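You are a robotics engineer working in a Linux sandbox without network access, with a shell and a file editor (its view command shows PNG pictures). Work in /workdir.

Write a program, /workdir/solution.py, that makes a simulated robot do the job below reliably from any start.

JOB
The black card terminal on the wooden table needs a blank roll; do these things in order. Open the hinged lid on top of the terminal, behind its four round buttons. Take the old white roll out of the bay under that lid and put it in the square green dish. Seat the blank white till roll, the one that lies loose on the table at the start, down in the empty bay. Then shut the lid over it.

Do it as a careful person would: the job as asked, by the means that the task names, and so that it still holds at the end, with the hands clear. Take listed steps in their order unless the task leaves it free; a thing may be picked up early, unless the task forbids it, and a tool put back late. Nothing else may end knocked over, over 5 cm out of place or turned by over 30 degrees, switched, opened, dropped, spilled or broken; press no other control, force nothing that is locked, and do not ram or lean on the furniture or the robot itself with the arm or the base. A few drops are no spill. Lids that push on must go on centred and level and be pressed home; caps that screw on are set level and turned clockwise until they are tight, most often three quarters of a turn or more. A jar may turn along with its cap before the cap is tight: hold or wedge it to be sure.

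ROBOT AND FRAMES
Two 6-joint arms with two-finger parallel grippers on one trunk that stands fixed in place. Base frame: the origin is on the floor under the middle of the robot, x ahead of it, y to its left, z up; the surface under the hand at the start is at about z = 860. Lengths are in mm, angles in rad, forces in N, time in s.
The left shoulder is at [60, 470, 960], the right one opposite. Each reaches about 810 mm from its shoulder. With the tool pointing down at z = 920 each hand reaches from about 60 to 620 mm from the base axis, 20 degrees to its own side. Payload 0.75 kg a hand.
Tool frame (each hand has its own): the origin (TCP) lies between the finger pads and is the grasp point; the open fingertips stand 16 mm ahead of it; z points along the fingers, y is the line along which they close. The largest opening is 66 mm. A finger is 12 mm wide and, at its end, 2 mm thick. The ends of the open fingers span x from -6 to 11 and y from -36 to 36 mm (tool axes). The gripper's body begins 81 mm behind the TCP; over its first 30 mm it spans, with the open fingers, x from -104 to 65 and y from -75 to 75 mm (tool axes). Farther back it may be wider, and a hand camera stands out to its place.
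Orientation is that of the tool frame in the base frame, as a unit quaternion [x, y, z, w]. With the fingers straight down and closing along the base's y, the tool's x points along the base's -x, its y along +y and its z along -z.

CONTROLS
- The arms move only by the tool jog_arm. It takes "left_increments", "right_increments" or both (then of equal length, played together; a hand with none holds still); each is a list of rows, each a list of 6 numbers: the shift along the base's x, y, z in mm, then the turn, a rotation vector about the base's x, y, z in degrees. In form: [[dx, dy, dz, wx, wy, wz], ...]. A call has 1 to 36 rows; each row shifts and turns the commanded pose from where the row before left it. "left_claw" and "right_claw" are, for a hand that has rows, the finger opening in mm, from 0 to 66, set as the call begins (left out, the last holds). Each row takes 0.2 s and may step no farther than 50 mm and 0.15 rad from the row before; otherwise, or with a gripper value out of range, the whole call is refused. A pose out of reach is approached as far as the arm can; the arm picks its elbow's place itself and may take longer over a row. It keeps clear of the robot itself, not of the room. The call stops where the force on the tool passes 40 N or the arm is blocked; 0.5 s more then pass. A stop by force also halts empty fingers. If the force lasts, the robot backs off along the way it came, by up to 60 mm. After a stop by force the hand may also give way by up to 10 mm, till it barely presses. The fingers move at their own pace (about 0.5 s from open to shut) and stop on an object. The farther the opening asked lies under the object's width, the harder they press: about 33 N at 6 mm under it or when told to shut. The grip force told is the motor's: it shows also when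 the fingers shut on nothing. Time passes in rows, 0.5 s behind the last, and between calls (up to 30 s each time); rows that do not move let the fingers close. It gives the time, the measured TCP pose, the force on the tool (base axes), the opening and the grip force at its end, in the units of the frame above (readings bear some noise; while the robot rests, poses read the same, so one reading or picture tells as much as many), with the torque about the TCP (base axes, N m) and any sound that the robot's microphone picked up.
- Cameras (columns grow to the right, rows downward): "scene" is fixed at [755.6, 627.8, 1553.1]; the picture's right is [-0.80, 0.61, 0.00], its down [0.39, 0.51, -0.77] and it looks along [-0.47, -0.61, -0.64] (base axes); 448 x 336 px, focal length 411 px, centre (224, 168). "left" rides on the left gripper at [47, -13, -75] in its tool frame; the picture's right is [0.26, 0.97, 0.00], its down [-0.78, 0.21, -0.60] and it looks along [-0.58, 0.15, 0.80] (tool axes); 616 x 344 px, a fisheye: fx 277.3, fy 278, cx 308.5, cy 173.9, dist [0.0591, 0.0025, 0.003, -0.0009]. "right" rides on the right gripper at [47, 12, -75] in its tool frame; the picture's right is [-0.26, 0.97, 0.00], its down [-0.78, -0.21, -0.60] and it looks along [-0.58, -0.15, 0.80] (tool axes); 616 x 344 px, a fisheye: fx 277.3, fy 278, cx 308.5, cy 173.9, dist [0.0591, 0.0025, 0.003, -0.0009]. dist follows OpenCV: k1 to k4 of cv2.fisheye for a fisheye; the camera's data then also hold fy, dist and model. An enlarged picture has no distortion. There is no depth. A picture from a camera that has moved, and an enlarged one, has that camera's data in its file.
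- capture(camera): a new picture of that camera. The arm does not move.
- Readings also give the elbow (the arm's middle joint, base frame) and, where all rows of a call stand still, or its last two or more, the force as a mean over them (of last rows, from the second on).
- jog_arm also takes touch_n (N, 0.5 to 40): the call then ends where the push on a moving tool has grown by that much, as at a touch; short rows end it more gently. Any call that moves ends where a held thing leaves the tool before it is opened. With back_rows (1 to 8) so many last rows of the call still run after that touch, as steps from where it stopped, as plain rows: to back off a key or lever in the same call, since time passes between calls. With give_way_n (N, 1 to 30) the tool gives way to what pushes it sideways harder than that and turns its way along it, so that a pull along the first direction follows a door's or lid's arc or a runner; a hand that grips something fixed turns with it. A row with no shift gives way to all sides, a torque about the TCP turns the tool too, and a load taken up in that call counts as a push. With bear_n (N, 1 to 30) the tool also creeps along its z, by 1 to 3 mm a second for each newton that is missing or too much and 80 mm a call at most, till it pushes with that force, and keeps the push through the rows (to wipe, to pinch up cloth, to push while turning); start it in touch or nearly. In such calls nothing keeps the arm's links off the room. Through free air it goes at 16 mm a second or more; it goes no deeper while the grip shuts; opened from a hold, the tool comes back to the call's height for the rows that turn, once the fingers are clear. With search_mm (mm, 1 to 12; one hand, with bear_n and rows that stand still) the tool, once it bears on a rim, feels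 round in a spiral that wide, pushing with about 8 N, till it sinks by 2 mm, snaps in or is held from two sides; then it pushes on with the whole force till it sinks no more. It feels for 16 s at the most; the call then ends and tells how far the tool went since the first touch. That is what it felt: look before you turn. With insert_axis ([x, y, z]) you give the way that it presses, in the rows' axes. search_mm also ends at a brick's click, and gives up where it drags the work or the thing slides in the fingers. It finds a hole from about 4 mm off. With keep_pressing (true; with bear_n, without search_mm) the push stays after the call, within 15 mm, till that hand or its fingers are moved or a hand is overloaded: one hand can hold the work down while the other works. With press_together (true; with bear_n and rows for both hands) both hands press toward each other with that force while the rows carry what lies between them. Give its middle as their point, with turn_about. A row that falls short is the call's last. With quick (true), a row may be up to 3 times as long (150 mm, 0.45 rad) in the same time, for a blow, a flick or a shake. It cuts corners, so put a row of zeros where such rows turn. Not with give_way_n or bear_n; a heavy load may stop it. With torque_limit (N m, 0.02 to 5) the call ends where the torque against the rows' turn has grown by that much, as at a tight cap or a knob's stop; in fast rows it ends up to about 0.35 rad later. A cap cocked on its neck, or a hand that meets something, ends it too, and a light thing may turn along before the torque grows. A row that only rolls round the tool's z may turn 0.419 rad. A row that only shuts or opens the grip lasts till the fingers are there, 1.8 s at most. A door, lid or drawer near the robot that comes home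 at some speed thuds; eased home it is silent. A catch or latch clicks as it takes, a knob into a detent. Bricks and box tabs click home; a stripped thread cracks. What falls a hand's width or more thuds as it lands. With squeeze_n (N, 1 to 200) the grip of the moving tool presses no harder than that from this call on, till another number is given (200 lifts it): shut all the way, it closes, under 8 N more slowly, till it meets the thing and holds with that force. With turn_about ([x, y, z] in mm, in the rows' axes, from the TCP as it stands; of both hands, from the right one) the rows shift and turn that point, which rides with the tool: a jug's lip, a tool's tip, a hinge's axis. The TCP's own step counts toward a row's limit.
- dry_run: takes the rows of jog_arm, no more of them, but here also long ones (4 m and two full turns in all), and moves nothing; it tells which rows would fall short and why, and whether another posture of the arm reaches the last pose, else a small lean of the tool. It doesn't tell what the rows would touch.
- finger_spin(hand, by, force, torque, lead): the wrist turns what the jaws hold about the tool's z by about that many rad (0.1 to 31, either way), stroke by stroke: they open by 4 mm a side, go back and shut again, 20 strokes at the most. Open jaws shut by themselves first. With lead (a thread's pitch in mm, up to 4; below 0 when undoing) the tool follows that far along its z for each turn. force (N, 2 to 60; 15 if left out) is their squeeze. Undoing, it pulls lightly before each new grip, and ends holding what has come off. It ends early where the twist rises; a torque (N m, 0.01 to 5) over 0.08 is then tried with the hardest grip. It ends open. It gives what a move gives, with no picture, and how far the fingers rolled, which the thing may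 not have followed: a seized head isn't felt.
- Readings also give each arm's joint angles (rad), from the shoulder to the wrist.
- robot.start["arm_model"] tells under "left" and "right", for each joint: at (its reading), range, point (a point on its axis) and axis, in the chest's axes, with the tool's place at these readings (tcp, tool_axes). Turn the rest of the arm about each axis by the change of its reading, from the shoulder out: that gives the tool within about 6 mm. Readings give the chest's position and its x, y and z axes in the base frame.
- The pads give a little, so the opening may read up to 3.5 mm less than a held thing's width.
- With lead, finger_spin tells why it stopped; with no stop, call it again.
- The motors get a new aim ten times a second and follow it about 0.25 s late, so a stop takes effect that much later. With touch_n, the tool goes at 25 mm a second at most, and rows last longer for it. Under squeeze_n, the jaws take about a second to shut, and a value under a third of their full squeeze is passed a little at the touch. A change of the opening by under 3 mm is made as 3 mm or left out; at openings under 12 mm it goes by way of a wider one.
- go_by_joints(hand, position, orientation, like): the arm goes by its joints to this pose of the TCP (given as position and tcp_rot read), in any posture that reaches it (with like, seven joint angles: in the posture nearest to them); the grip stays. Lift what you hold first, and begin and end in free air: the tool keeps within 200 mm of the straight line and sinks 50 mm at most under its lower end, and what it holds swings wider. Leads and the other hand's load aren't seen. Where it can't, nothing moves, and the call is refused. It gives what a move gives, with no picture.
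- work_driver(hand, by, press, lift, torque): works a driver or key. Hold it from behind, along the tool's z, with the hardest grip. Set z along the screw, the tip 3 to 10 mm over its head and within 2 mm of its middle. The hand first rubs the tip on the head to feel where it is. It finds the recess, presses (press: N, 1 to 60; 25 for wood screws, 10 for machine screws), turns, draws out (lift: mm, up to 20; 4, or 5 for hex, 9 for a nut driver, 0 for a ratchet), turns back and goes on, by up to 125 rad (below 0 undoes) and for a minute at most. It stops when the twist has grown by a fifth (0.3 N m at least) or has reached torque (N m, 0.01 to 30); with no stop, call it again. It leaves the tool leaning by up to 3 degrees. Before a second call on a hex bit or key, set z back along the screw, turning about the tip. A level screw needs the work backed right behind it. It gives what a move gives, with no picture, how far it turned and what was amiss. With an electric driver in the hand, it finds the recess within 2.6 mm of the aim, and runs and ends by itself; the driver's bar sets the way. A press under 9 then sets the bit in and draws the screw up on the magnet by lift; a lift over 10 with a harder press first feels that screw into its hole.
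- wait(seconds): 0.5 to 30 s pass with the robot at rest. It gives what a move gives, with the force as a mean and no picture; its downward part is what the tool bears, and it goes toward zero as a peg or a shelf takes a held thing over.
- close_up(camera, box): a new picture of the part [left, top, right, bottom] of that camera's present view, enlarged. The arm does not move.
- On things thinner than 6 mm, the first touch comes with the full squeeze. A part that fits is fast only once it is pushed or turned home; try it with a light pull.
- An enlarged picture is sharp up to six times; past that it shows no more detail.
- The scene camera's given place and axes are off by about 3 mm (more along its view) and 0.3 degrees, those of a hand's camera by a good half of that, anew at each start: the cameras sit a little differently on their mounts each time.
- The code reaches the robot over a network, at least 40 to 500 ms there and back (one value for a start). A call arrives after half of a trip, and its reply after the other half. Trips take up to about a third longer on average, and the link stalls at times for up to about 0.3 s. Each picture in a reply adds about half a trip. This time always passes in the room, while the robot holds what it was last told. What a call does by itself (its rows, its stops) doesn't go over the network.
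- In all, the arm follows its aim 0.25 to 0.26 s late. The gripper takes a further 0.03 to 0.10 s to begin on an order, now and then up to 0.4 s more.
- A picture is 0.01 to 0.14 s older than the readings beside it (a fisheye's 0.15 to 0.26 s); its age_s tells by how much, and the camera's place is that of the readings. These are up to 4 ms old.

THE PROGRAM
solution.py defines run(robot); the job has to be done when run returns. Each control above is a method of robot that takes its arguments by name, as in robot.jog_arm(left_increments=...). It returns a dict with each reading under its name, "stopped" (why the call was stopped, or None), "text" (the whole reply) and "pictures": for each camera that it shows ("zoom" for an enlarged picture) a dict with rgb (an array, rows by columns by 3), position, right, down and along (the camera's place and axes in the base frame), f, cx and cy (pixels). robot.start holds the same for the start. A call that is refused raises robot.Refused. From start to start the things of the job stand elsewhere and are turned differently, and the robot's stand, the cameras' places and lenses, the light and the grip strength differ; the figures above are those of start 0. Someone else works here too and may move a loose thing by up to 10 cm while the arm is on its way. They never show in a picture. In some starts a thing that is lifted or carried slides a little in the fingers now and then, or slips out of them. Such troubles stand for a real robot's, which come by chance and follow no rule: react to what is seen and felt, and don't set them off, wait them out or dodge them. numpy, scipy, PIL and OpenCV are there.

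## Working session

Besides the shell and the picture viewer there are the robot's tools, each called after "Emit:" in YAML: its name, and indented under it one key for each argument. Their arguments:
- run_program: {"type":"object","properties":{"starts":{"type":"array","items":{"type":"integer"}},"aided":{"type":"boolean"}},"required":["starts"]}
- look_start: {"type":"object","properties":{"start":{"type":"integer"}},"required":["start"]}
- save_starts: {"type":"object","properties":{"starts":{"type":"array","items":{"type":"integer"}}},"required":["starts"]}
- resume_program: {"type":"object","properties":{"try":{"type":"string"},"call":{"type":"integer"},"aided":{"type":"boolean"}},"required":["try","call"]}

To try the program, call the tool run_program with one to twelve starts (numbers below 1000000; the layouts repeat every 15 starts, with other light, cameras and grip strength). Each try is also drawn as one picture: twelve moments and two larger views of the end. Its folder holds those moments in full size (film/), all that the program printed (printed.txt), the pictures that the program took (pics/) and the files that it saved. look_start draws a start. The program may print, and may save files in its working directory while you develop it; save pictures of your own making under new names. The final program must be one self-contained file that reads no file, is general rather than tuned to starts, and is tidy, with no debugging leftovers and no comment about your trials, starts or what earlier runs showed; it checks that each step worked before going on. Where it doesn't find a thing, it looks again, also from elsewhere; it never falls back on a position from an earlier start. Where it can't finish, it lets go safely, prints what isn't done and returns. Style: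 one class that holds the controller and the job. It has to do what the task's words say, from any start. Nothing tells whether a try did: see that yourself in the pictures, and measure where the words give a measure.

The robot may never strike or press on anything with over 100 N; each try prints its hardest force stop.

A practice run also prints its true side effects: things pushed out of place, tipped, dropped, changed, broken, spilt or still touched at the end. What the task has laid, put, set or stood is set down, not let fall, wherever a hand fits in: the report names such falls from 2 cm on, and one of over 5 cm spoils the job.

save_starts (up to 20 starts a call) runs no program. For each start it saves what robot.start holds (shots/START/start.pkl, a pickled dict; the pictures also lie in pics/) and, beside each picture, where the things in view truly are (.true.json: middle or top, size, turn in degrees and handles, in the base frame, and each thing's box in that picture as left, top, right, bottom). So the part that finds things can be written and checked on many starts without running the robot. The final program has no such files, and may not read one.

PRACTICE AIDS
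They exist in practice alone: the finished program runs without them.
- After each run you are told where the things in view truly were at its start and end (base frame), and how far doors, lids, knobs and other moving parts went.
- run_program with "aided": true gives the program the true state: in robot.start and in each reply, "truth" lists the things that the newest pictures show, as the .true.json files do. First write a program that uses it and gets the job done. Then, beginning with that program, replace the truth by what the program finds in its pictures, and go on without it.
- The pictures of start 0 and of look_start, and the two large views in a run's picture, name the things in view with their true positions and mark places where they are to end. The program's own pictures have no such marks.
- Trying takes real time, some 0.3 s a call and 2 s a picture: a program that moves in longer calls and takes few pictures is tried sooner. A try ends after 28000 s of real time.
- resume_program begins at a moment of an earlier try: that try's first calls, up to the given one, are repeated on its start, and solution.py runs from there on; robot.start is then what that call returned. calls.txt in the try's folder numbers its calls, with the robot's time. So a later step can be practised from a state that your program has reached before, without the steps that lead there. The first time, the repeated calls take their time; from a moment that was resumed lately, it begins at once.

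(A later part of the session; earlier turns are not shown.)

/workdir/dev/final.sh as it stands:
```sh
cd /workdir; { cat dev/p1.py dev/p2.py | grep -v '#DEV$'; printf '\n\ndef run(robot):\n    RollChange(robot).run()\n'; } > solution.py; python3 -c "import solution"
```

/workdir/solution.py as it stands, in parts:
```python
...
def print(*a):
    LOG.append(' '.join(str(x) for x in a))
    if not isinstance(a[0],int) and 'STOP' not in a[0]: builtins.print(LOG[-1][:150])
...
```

View /workdir/runs/037_start508/film.png

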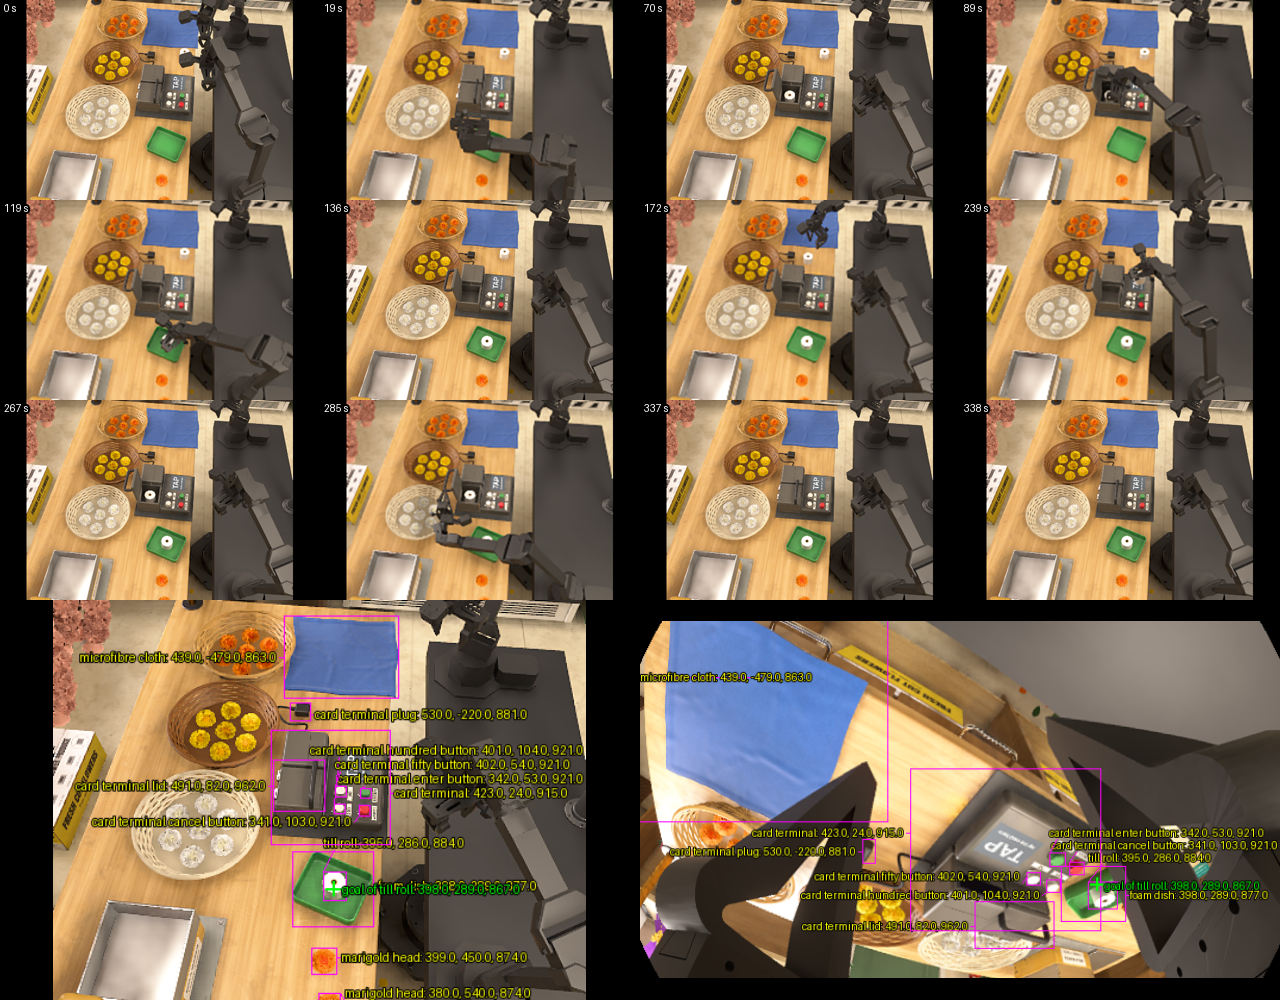

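```bash
cd /workdir; sh dev/final.sh; cp solution.py dev/final_v3.py; awk 'length>120' solution.py; grep -n -E "DEV|pickle|open\(|self\.say|self\.note|self\.keep" solution.py; python3 -m pyflakes solution.py 2>&1 | head; wc -l solution.py; tail -22 solution.py; python3 -c "
print([(s,s%15) for s in (20400,31471,42317,53913,64714,75455)])"
```

```text
python3.13: No module named pyflakes
1190 solution.py
            self.park(*SIDE)
        except Exception as trouble:
            print("The hands could not be taken clear:", trouble)

    def run(self):
        steps = [("open the lid", self.open_lid),
                 ("put the old roll in the dish", lambda: self.bring(self.old_roll, "dish")),
                 ("seat the blank roll", lambda: self.bring(self.new_roll, "bay")),
                 ("shut the lid", lambda: self.swing_lid(0)),
                 ("see that the old roll is still in the dish", lambda: self.bring(self.old_roll, "dish"))]
        try:
            while steps:
                steps[0][1]()
                steps.pop(0)
            print("Done: the old roll is in the dish, the blank one is in the bay, and the lid is shut.")
        except Exception as trouble:
            self.give_up()
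            print(f"Stopped: {trouble}. Not done: {'; '.join(name for name, _ in steps)}.")


def run(robot):
    RollChange(robot).run()
[(20400, 0), (31471, 1), (42317, 2), (53913, 3), (64714, 4), (75455, 5)]
```

Emit:
run_program:
  starts: [20400,31471,42317,53913,64714,75455]

```text
start 20400: the program ran to its end; ended at 313 s after 181 calls; force stops 0; side effects: none; picture: runs/038_start20400/film.png
truly, at the start (base frame, mm): card terminal lid middle [494.0, 76.0, 962.0], turned to -0.0 degrees (shut 0.0, open 100.0); foam dish middle [478.0, 286.0, 877.0], turned 92.0 degrees; till roll middle [342.0, -251.0, 880.0], turned 180.0 degrees; card terminal cancel button middle [345.0, 100.0, 921.0], slid to -0.0 (shut 0.0, open 6.0); card terminal hundred button middle [405.0, 100.0, 921.0], slid to -0.0 (shut 0.0, open 6.0); card terminal enter button middle [345.0, 50.0, 921.0], slid to -0.0 (shut 0.0, open 6.0); card terminal fifty button middle [405.0, 50.0, 921.0], slid to -0.0 (shut 0.0, open 6.0); card terminal middle [425.0, 20.0, 915.0], turned -90.0 degrees; card terminal cord middle [546.0, -160.0, 898.0]; card terminal plug middle [530.0, -220.0, 881.0], turned 90.0 degrees; marigold head middle [399.0, 450.0, 874.0], turned 90.0 degrees
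truly, at the end (base frame, mm): card terminal lid middle [489.0, 85.0, 962.0], turned to -0.0 degrees (shut 0.0, open 100.0); till roll middle [478.0, 277.0, 884.0], turned -11.0 degrees; foam dish middle [479.0, 286.0, 877.0], turned 92.0 degrees; till roll middle [491.0, 86.0, 918.0], turned -110.0 degrees; card terminal cancel button middle [339.0, 104.0, 921.0], slid to -0.0 (shut 0.0, open 6.0); card terminal enter button middle [340.0, 54.0, 921.0], slid to -0.0 (shut 0.0, open 6.0); card terminal hundred button middle [399.0, 106.0, 921.0], slid to -0.0 (shut 0.0, open 6.0); card terminal fifty button middle [400.0, 56.0, 921.0], slid to -0.0 (shut 0.0, open 6.0); marigold head middle [399.0, 450.0, 874.0], turned 90.0 degrees; card terminal middle [421.0, 27.0, 915.0], turned -88.0 degrees; card terminal plug middle [530.0, -220.0, 881.0], turned 91.0 degrees; microfibre cloth middle [439.0, -479.0, 863.0], its own corners [[613.0, -639.0, 863.0], [598.0, -317.0, 863.0], [276.0, -325.0, 861.0], [290.0, -648.0, 863.0]], 100% lying open; card terminal cord middle [546.0, -155.0, 898.0]; marigold head middle [380.0, 540.0, 874.0], turned 140.0 degrees
truly, parts that move: card terminal lid turns from 0 (shut) to 100 (open) degrees: -0 at the start, -0 to 100 on the way, -0 at the end; card terminal cancel button slides from 0 (shut) to 6 (open) mm: -0 at the start, -0 to -0 on the way, -0 at the end; card terminal hundred button slides from 0 (shut) to 6 (open) mm: -0 at the start, -0 to -0 on the way, -0 at the end; card terminal enter button slides from 0 (shut) to 6 (open) mm: -0 at the start, -0 to -0 on the way, -0 at the end; card terminal fifty button slides from 0 (shut) to 6 (open) mm: -0 at the start, -0 to -0 on the way, -0 at the end; garland table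 tissue drawer slides from 0 (shut) to 330 (open) mm: 0 at the start, 0 to 0 on the way, 0 at the end; garland table hook drawer slides from 0 (shut) to 330 (open) mm: 0 at the start, 0 to 0 on the way, 0 at the end
Trouble with the roll: stopped in row 7 (left hand): the held thing left the tool; the commanded pose is now the measured one
Done: the old roll is in the dish, the blank one is in the bay, and the lid is shut.

start 31471: the program ran to its end; ended at 367 s after 178 calls; force stops 0; side effects: none; picture: runs/038_start31471/film.png
truly, at the start (base frame, mm): card terminal lid middle [494.0, 26.0, 962.0], turned to -0.0 degrees (shut 0.0, open 100.0); foam dish middle [400.0, 197.0, 877.0], turned -91.0 degrees; till roll middle [397.0, -297.0, 880.0], turned -97.0 degrees; card terminal enter button middle [345.0, 0.0, 921.0], slid to -0.0 (shut 0.0, open 6.0); card terminal cancel button middle [345.0, 50.0, 921.0], slid to -0.0 (shut 0.0, open 6.0); card terminal fifty button middle [405.0, 0.0, 921.0], slid to -0.0 (shut 0.0, open 6.0); card terminal hundred button middle [405.0, 50.0, 921.0], slid to -0.0 (shut 0.0, open 6.0); card terminal middle [425.0, -30.0, 915.0], turned -90.0 degrees; card terminal cord middle [546.0, -210.0, 898.0]; card terminal plug middle [530.0, -270.0, 881.0], turned 90.0 degrees; marigold head middle [399.0, 400.0, 874.0], turned 90.0 degrees
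truly, at the end (base frame, mm): card terminal lid middle [492.0, 30.0, 962.0], turned to -0.0 degrees (shut 0.0, open 100.0); till roll middle [403.0, 197.0, 884.0], turned -35.0 degrees; foam dish middle [401.0, 196.0, 877.0], turned -91.0 degrees; till roll middle [497.0, 28.0, 918.0], turned -13.0 degrees; card terminal cancel button middle [343.0, 52.0, 921.0], slid to -0.0 (shut 0.0, open 6.0); card terminal enter button middle [343.0, 2.0, 921.0], slid to -0.0 (shut 0.0, open 6.0); card terminal hundred button middle [403.0, 52.0, 921.0], slid to -0.0 (shut 0.0, open 6.0); marigold head middle [399.0, 400.0, 874.0], turned 90.0 degrees; card terminal fifty button middle [403.0, 2.0, 921.0], slid to -0.0 (shut 0.0, open 6.0); card terminal middle [424.0, -27.0, 915.0], turned -89.0 degrees; card terminal plug middle [530.0, -270.0, 881.0], turned 90.0 degrees; card terminal cord middle [546.0, -208.0, 898.0]
truly, parts that move: card terminal lid turns from 0 (shut) to 100 (open) degrees: -0 at the start, -0 to 100 on the way, -0 at the end; card terminal enter button slides from 0 (shut) to 6 (open) mm: -0 at the start, -0 to -0 on the way, -0 at the end; card terminal cancel button slides from 0 (shut) to 6 (open) mm: -0 at the start, -0 to -0 on the way, -0 at the end; card terminal fifty button slides from 0 (shut) to 6 (open) mm: -0 at the start, -0 to -0 on the way, -0 at the end; card terminal hundred button slides from 0 (shut) to 6 (open) mm: -0 at the start, -0 to -0 on the way, -0 at the end; garland table tissue drawer slides from 0 (shut) to 330 (open) mm: 0 at the start, 0 to 0 on the way, 0 at the end; garland table hook drawer slides from 0 (shut) to 330 (open) mm: 0 at the start, 0 to 0 on the way, 0 at the end
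Trouble with the roll: the roll has been moved
Done: the old roll is in the dish, the blank one is in the bay, and the lid is shut.

start 42317: the program ran to its end; ended at 248 s after 128 calls; force stops 0; side effects: none; picture: runs/038_start42317/film.png
truly, at the start (base frame, mm): card terminal lid middle [494.0, 126.0, 962.0], turned to -0.0 degrees (shut 0.0, open 100.0); foam dish middle [425.0, 345.0, 877.0], turned 171.0 degrees; till roll middle [331.0, -123.0, 880.0], turned -168.0 degrees; card terminal cancel button middle [345.0, 150.0, 921.0], slid to -0.0 (shut 0.0, open 6.0); card terminal enter button middle [345.0, 100.0, 921.0], slid to -0.0 (shut 0.0, open 6.0); card terminal hundred button middle [405.0, 150.0, 921.0], slid to -0.0 (shut 0.0, open 6.0); card terminal fifty button middle [405.0, 100.0, 921.0], slid to -0.0 (shut 0.0, open 6.0); microfibre cloth middle [439.0, -429.0, 863.0], its own corners [[613.0, -589.0, 863.0], [598.0, -267.0, 863.0], [276.0, -275.0, 861.0], [290.0, -598.0, 863.0]], 100% lying open; card terminal middle [425.0, 70.0, 915.0], turned -90.0 degrees
truly, at the end (base frame, mm): card terminal lid middle [492.0, 131.0, 962.0], turned to -0.0 degrees (shut 0.0, open 100.0); till roll middle [426.0, 347.0, 884.0], turned -18.0 degrees; foam dish middle [427.0, 344.0, 877.0], turned 171.0 degrees; till roll middle [495.0, 128.0, 918.0], turned -107.0 degrees; card terminal cancel button middle [342.0, 152.0, 921.0], slid to -0.0 (shut 0.0, open 6.0); card terminal enter button middle [343.0, 102.0, 921.0], slid to -0.0 (shut 0.0, open 6.0); card terminal hundred button middle [402.0, 153.0, 921.0], slid to -0.0 (shut 0.0, open 6.0); card terminal fifty button middle [403.0, 103.0, 921.0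], slid to -0.0 (shut 0.0, open 6.0); card terminal middle [424.0, 73.0, 915.0], turned -89.0 degrees; microfibre cloth middle [439.0, -429.0, 863.0], its own corners [[613.0, -589.0, 863.0], [598.0, -267.0, 863.0], [276.0, -275.0, 861.0], [290.0, -598.0, 863.0]], 100% lying open; card terminal plug middle [530.0, -170.0, 881.0], turned 90.0 degrees; marigold head middle [399.0, 500.0, 874.0], turned 90.0 degrees
truly, parts that move: card terminal lid turns from 0 (shut) to 100 (open) degrees: -0 at the start, -0 to 100 on the way, -0 at the end; card terminal cancel button slides from 0 (shut) to 6 (open) mm: -0 at the start, -0 to -0 on the way, -0 at the end; card terminal enter button slides from 0 (shut) to 6 (open) mm: -0 at the start, -0 to -0 on the way, -0 at the end; card terminal hundred button slides from 0 (shut) to 6 (open) mm: -0 at the start, -0 to -0 on the way, -0 at the end; card terminal fifty button slides from 0 (shut) to 6 (open) mm: -0 at the start, -0 to -0 on the way, -0 at the end; garland table tissue drawer slides from 0 (shut) to 330 (open) mm: 0 at the start, 0 to 0 on the way, 0 at the end; garland table hook drawer slides from 0 (shut) to 330 (open) mm: 0 at the start, 0 to 0 on the way, 0 at the end
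Done: the old roll is in the dish, the blank one is in the bay, and the lid is shut.

start 53913: the program ran to its end; ended at 299 s after 156 calls; force stops 0; side effects: none; picture: runs/038_start53913/film.png
truly, at the start (base frame, mm): card terminal lid middle [494.0, 26.0, 962.0], turned to -0.0 degrees (shut 0.0, open 100.0); foam dish middle [413.0, 240.0, 877.0], turned -80.0 degrees; till roll middle [330.0, -253.0, 880.0], turned -168.0 degrees; card terminal enter button middle [345.0, 0.0, 921.0], slid to -0.0 (shut 0.0, open 6.0); card terminal cancel button middle [345.0, 50.0, 921.0], slid to -0.0 (shut 0.0, open 6.0); card terminal hundred button middle [405.0, 50.0, 921.0], slid to -0.0 (shut 0.0, open 6.0); card terminal fifty button middle [405.0, 0.0, 921.0], slid to -0.0 (shut 0.0, open 6.0); card terminal middle [425.0, -30.0, 915.0], turned -90.0 degrees; marigold head middle [399.0, 400.0, 874.0], turned 90.0 degrees; card terminal cord middle [546.0, -210.0, 898.0]; card terminal plug middle [530.0, -270.0, 881.0], turned 90.0 degrees; marigold head middle [380.0, 490.0, 874.0], turned 140.0 degrees
truly, at the end (base frame, mm): card terminal lid middle [496.0, 27.0, 962.0], turned to -0.0 degrees (shut 0.0, open 100.0); till roll middle [418.0, 240.0, 884.0], turned -29.0 degrees; foam dish middle [413.0, 240.0, 877.0], turned -80.0 degrees; till roll middle [500.0, 29.0, 918.0], turned -95.0 degrees; card terminal roll bay top [499.0, 26.0, 898.0], turned -90.0 degrees; card terminal cancel button middle [347.0, 51.0, 921.0], slid to -0.0 (shut 0.0, open 6.0); card terminal enter button middle [346.0, 1.0, 921.0], slid to -0.0 (shut 0.0, open 6.0); card terminal hundred button middle [407.0, 51.0, 921.0], slid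 to -0.0 (shut 0.0, open 6.0); marigold head middle [399.0, 400.0, 874.0], turned 90.0 degrees; card terminal fifty button middle [406.0, 1.0, 921.0], slid to -0.0 (shut 0.0, open 6.0); card terminal middle [426.0, -29.0, 915.0], turned -90.0 degrees; marigold head middle [380.0, 490.0, 874.0], turned 140.0 degrees; card terminal plug middle [530.0, -270.0, 881.0], turned 90.0 degrees; card terminal cord middle [546.0, -210.0, 898.0]
truly, parts that move: card terminal lid turns from 0 (shut) to 100 (open) degrees: -0 at the start, -0 to 100 on the way, -0 at the end; card terminal enter button slides from 0 (shut) to 6 (open) mm: -0 at the start, -0 to -0 on the way, -0 at the end; card terminal cancel button slides from 0 (shut) to 6 (open) mm: -0 at the start, -0 to -0 on the way, -0 at the end; card terminal hundred button slides from 0 (shut) to 6 (open) mm: -0 at the start, -0 to -0 on the way, -0 at the end; card terminal fifty button slides from 0 (shut) to 6 (open) mm: -0 at the start, -0 to -0 on the way, -0 at the end; garland table tissue drawer slides from 0 (shut) to 330 (open) mm: 0 at the start, 0 to 0 on the way, 0 at the end; garland table hook drawer slides from 0 (shut) to 330 (open) mm: 0 at the start, 0 to 0 on the way, 0 at the end
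Done: the old roll is in the dish, the blank one is in the bay, and the lid is shut.

start 64714: the program ran to its end; ended at 241 s after 127 calls; force stops 0; side effects: none; picture: runs/038_start64714/film.png
truly, at the start (base frame, mm): card terminal lid middle [494.0, -24.0, 962.0], turned to -0.0 degrees (shut 0.0, open 100.0); foam dish middle [416.0, 208.0, 877.0], turned 138.0 degrees; till roll middle [316.0, -349.0, 880.0], turned 152.0 degrees; card terminal cancel button middle [345.0, 0.0, 921.0], slid to -0.0 (shut 0.0, open 6.0); card terminal enter button middle [345.0, -50.0, 921.0], slid to -0.0 (shut 0.0, open 6.0); card terminal hundred button middle [405.0, 0.0, 921.0], slid to -0.0 (shut 0.0, open 6.0); card terminal fifty button middle [405.0, -50.0, 921.0], slid to -0.0 (shut 0.0, open 6.0); card terminal middle [425.0, -80.0, 915.0], turned -90.0 degrees; marigold head middle [399.0, 350.0, 874.0], turned 90.0 degrees; card terminal cord middle [546.0, -260.0, 898.0]; card terminal plug middle [530.0, -320.0, 881.0], turned 90.0 degrees
truly, at the end (base frame, mm): card terminal lid middle [490.0, -17.0, 962.0], turned to -0.0 degrees (shut 0.0, open 100.0); till roll middle [420.0, 213.0, 884.0], turned 4.0 degrees; foam dish middle [416.0, 208.0, 877.0], turned 138.0 degrees; till roll middle [492.0, -18.0, 918.0], turned 134.0 degrees; card terminal enter button middle [342.0, -48.0, 921.0], slid to -0.0 (shut 0.0, open 6.0); marigold head middle [399.0, 350.0, 874.0], turned 90.0 degrees; card terminal cancel button middle [340.0, 2.0, 921.0], slid to -0.0 (shut 0.0, open 6.0); card terminal fifty button middle [402.0, -46.0, 921.0], slid to -0.0 (shut 0.0, open 6.0); marigold head middle [380.0, 440.0, 874.0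], turned 140.0 degrees; card terminal middle [422.0, -76.0, 915.0], turned -89.0 degrees; card terminal hundred button middle [400.0, 4.0, 921.0], slid to -0.0 (shut 0.0, open 6.0); card terminal plug middle [530.0, -320.0, 881.0], turned 91.0 degrees; card terminal cord middle [546.0, -257.0, 898.0]
truly, parts that move: card terminal lid turns from 0 (shut) to 100 (open) degrees: -0 at the start, -0 to 100 on the way, -0 at the end; card terminal cancel button slides from 0 (shut) to 6 (open) mm: -0 at the start, -0 to -0 on the way, -0 at the end; card terminal enter button slides from 0 (shut) to 6 (open) mm: -0 at the start, -0 to -0 on the way, -0 at the end; card terminal hundred button slides from 0 (shut) to 6 (open) mm: -0 at the start, -0 to -0 on the way, -0 at the end; card terminal fifty button slides from 0 (shut) to 6 (open) mm: -0 at the start, -0 to -0 on the way, -0 at the end; garland table tissue drawer slides from 0 (shut) to 330 (open) mm: 0 at the start, 0 to 0 on the way, 0 at the end; garland table hook drawer slides from 0 (shut) to 330 (open) mm: 0 at the start, 0 to 0 on the way, 0 at the end; garland table seed drawer slides from 0 (shut) to 330 (open) mm: 0 at the start, 0 to 0 on the way, 0 at the end
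Done: the old roll is in the dish, the blank one is in the bay, and the lid is shut.

start 75455: the program ran to its end; ended at 325 s after 175 calls; force stops 0; side effects: none; picture: runs/038_start75455/film.png
truly, at the start (base frame, mm): card terminal lid middle [494.0, 76.0, 962.0], turned to -0.0 degrees (shut 0.0, open 100.0); foam dish middle [391.0, 267.0, 877.0], turned -55.0 degrees; till roll middle [379.0, -271.0, 880.0], turned -79.0 degrees; card terminal cancel button middle [345.0, 100.0, 921.0], slid to -0.0 (shut 0.0, open 6.0); card terminal hundred button middle [405.0, 100.0, 921.0], slid to -0.0 (shut 0.0, open 6.0); card terminal enter button middle [345.0, 50.0, 921.0], slid to -0.0 (shut 0.0, open 6.0); card terminal fifty button middle [405.0, 50.0, 921.0], slid to -0.0 (shut 0.0, open 6.0); card terminal middle [425.0, 20.0, 915.0], turned -90.0 degrees; card terminal cord middle [546.0, -160.0, 898.0]; card terminal plug middle [530.0, -220.0, 881.0], turned 90.0 degrees; marigold head middle [399.0, 450.0, 874.0], turned 90.0 degrees; marigold head middle [380.0, 540.0, 874.0], turned 140.0 degrees
truly, at the end (base frame, mm): card terminal lid middle [492.0, 80.0, 962.0], turned to -0.0 degrees (shut 0.0, open 100.0); till roll middle [398.0, 265.0, 884.0], turned 12.0 degrees; foam dish middle [392.0, 267.0, 877.0], turned -55.0 degrees; till roll middle [496.0, 77.0, 918.0], turned 7.0 degrees; card terminal cancel button middle [343.0, 101.0, 921.0], slid to -0.0 (shut 0.0, open 6.0); card terminal enter button middle [343.0, 51.0, 921.0], slid to -0.0 (shut 0.0, open 6.0); card terminal hundred button middle [403.0, 102.0, 921.0], slid to -0.0 (shut 0.0, open 6.0); card terminal fifty button middle [403.0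, 52.0, 921.0], slid to -0.0 (shut 0.0, open 6.0); marigold head middle [399.0, 450.0, 874.0], turned 90.0 degrees; card terminal middle [424.0, 22.0, 915.0], turned -89.0 degrees; card terminal plug middle [530.0, -220.0, 881.0], turned 91.0 degrees; microfibre cloth middle [439.0, -479.0, 863.0], its own corners [[613.0, -639.0, 863.0], [598.0, -317.0, 863.0], [276.0, -325.0, 861.0], [290.0, -648.0, 863.0]], 100% lying open; card terminal cord middle [545.0, -158.0, 898.0]
truly, parts that move: card terminal lid turns from 0 (shut) to 100 (open) degrees: -0 at the start, -0 to 100 on the way, -0 at the end; card terminal cancel button slides from 0 (shut) to 6 (open) mm: -0 at the start, -0 to -0 on the way, -0 at the end; card terminal hundred button slides from 0 (shut) to 6 (open) mm: -0 at the start, -0 to -0 on the way, -0 at the end; card terminal enter button slides from 0 (shut) to 6 (open) mm: -0 at the start, -0 to -0 on the way, -0 at the end; card terminal fifty button slides from 0 (shut) to 6 (open) mm: -0 at the start, -0 to -0 on the way, -0 at the end; garland table tissue drawer slides from 0 (shut) to 330 (open) mm: 0 at the start, 0 to 0 on the way, 0 at the end; garland table hook drawer slides from 0 (shut) to 330 (open) mm: 0 at the start, 0 to 0 on the way, 0 at the end
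Trouble with the roll: the roll has been moved
Done: the old roll is in the dish, the blank one is in the bay, and the lid is shut.
```

View /workdir/runs/038_start20400/film.png

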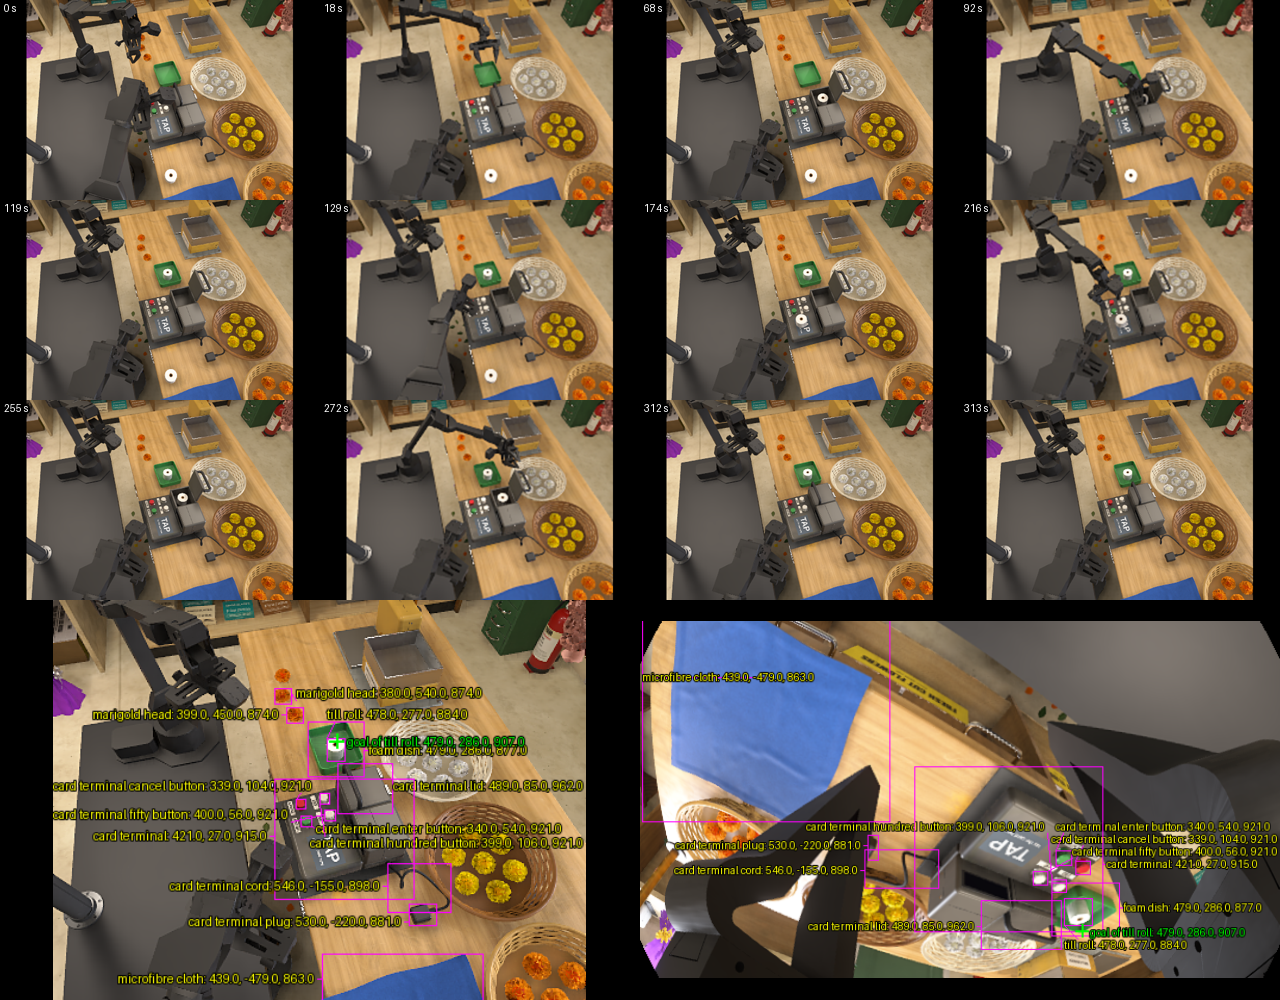

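View /workdir/runs/038_start31471/film.png

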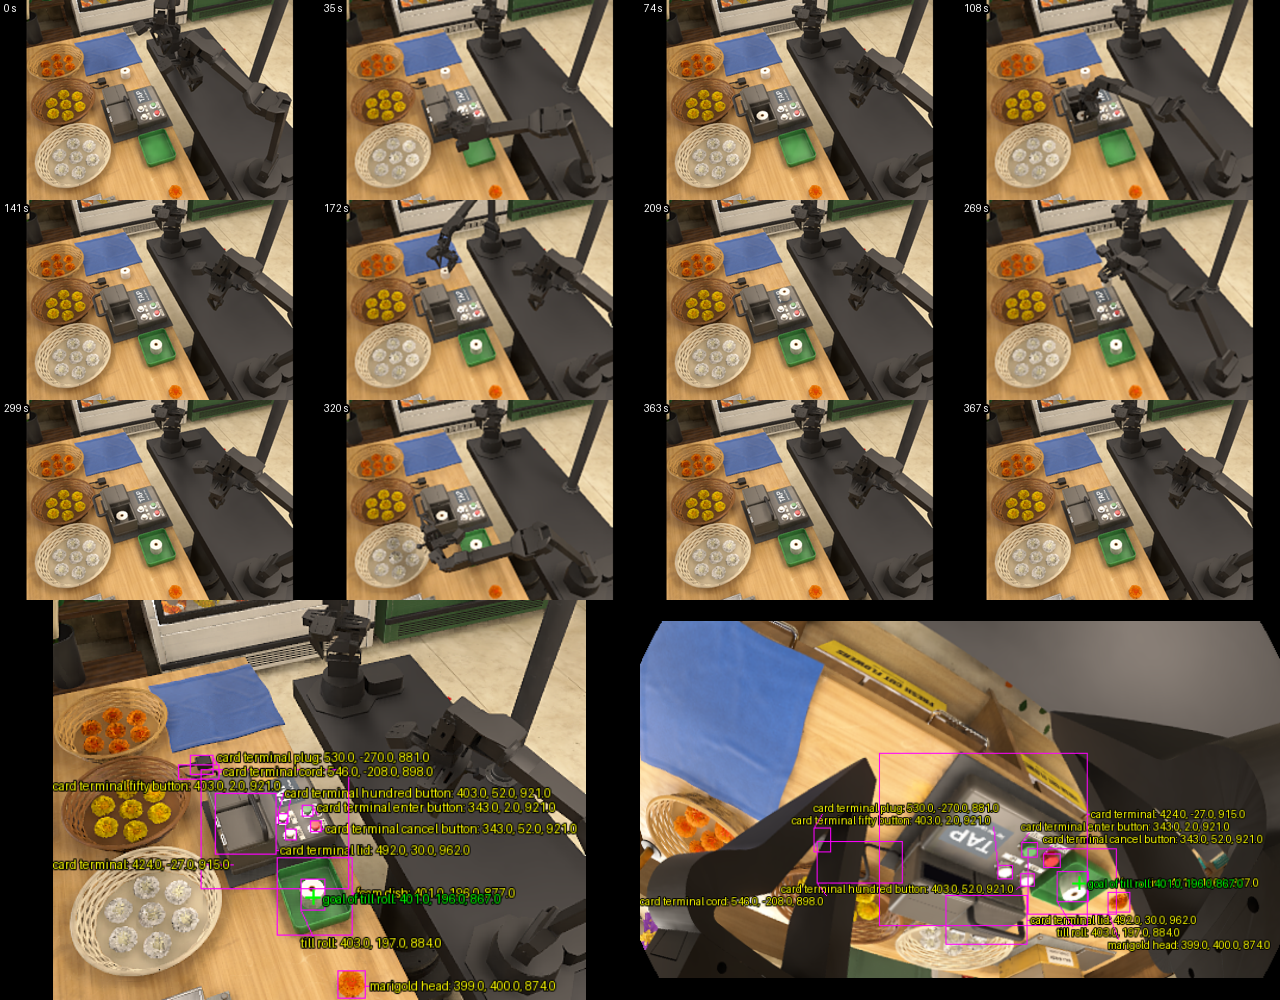

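```bash
cd /workdir; python3 -c "
print([(s,s%15) for s in (86421,97132,108248,219369,330475,441581,552687,663793,774899)])"; ls runs/038_start20400; head -5 runs/038_start20400/calls.txt | cut -c1-200; grep -n -i -E "left the tool|stopped|thud" runs/038_*/calls.txt | cut -c1-200
```

```text
[(86421, 6), (97132, 7), (108248, 8), (219369, 9), (330475, 10), (441581, 11), (552687, 12), (663793, 13), (774899, 14)]
calls.txt
film
film.png
pics
printed.txt
solution.py
1 4.0 s jog_arm
2 8.1 s jog_arm
3 8.2 s capture
4 8.5 s close_up
5 8.7 s capture
```

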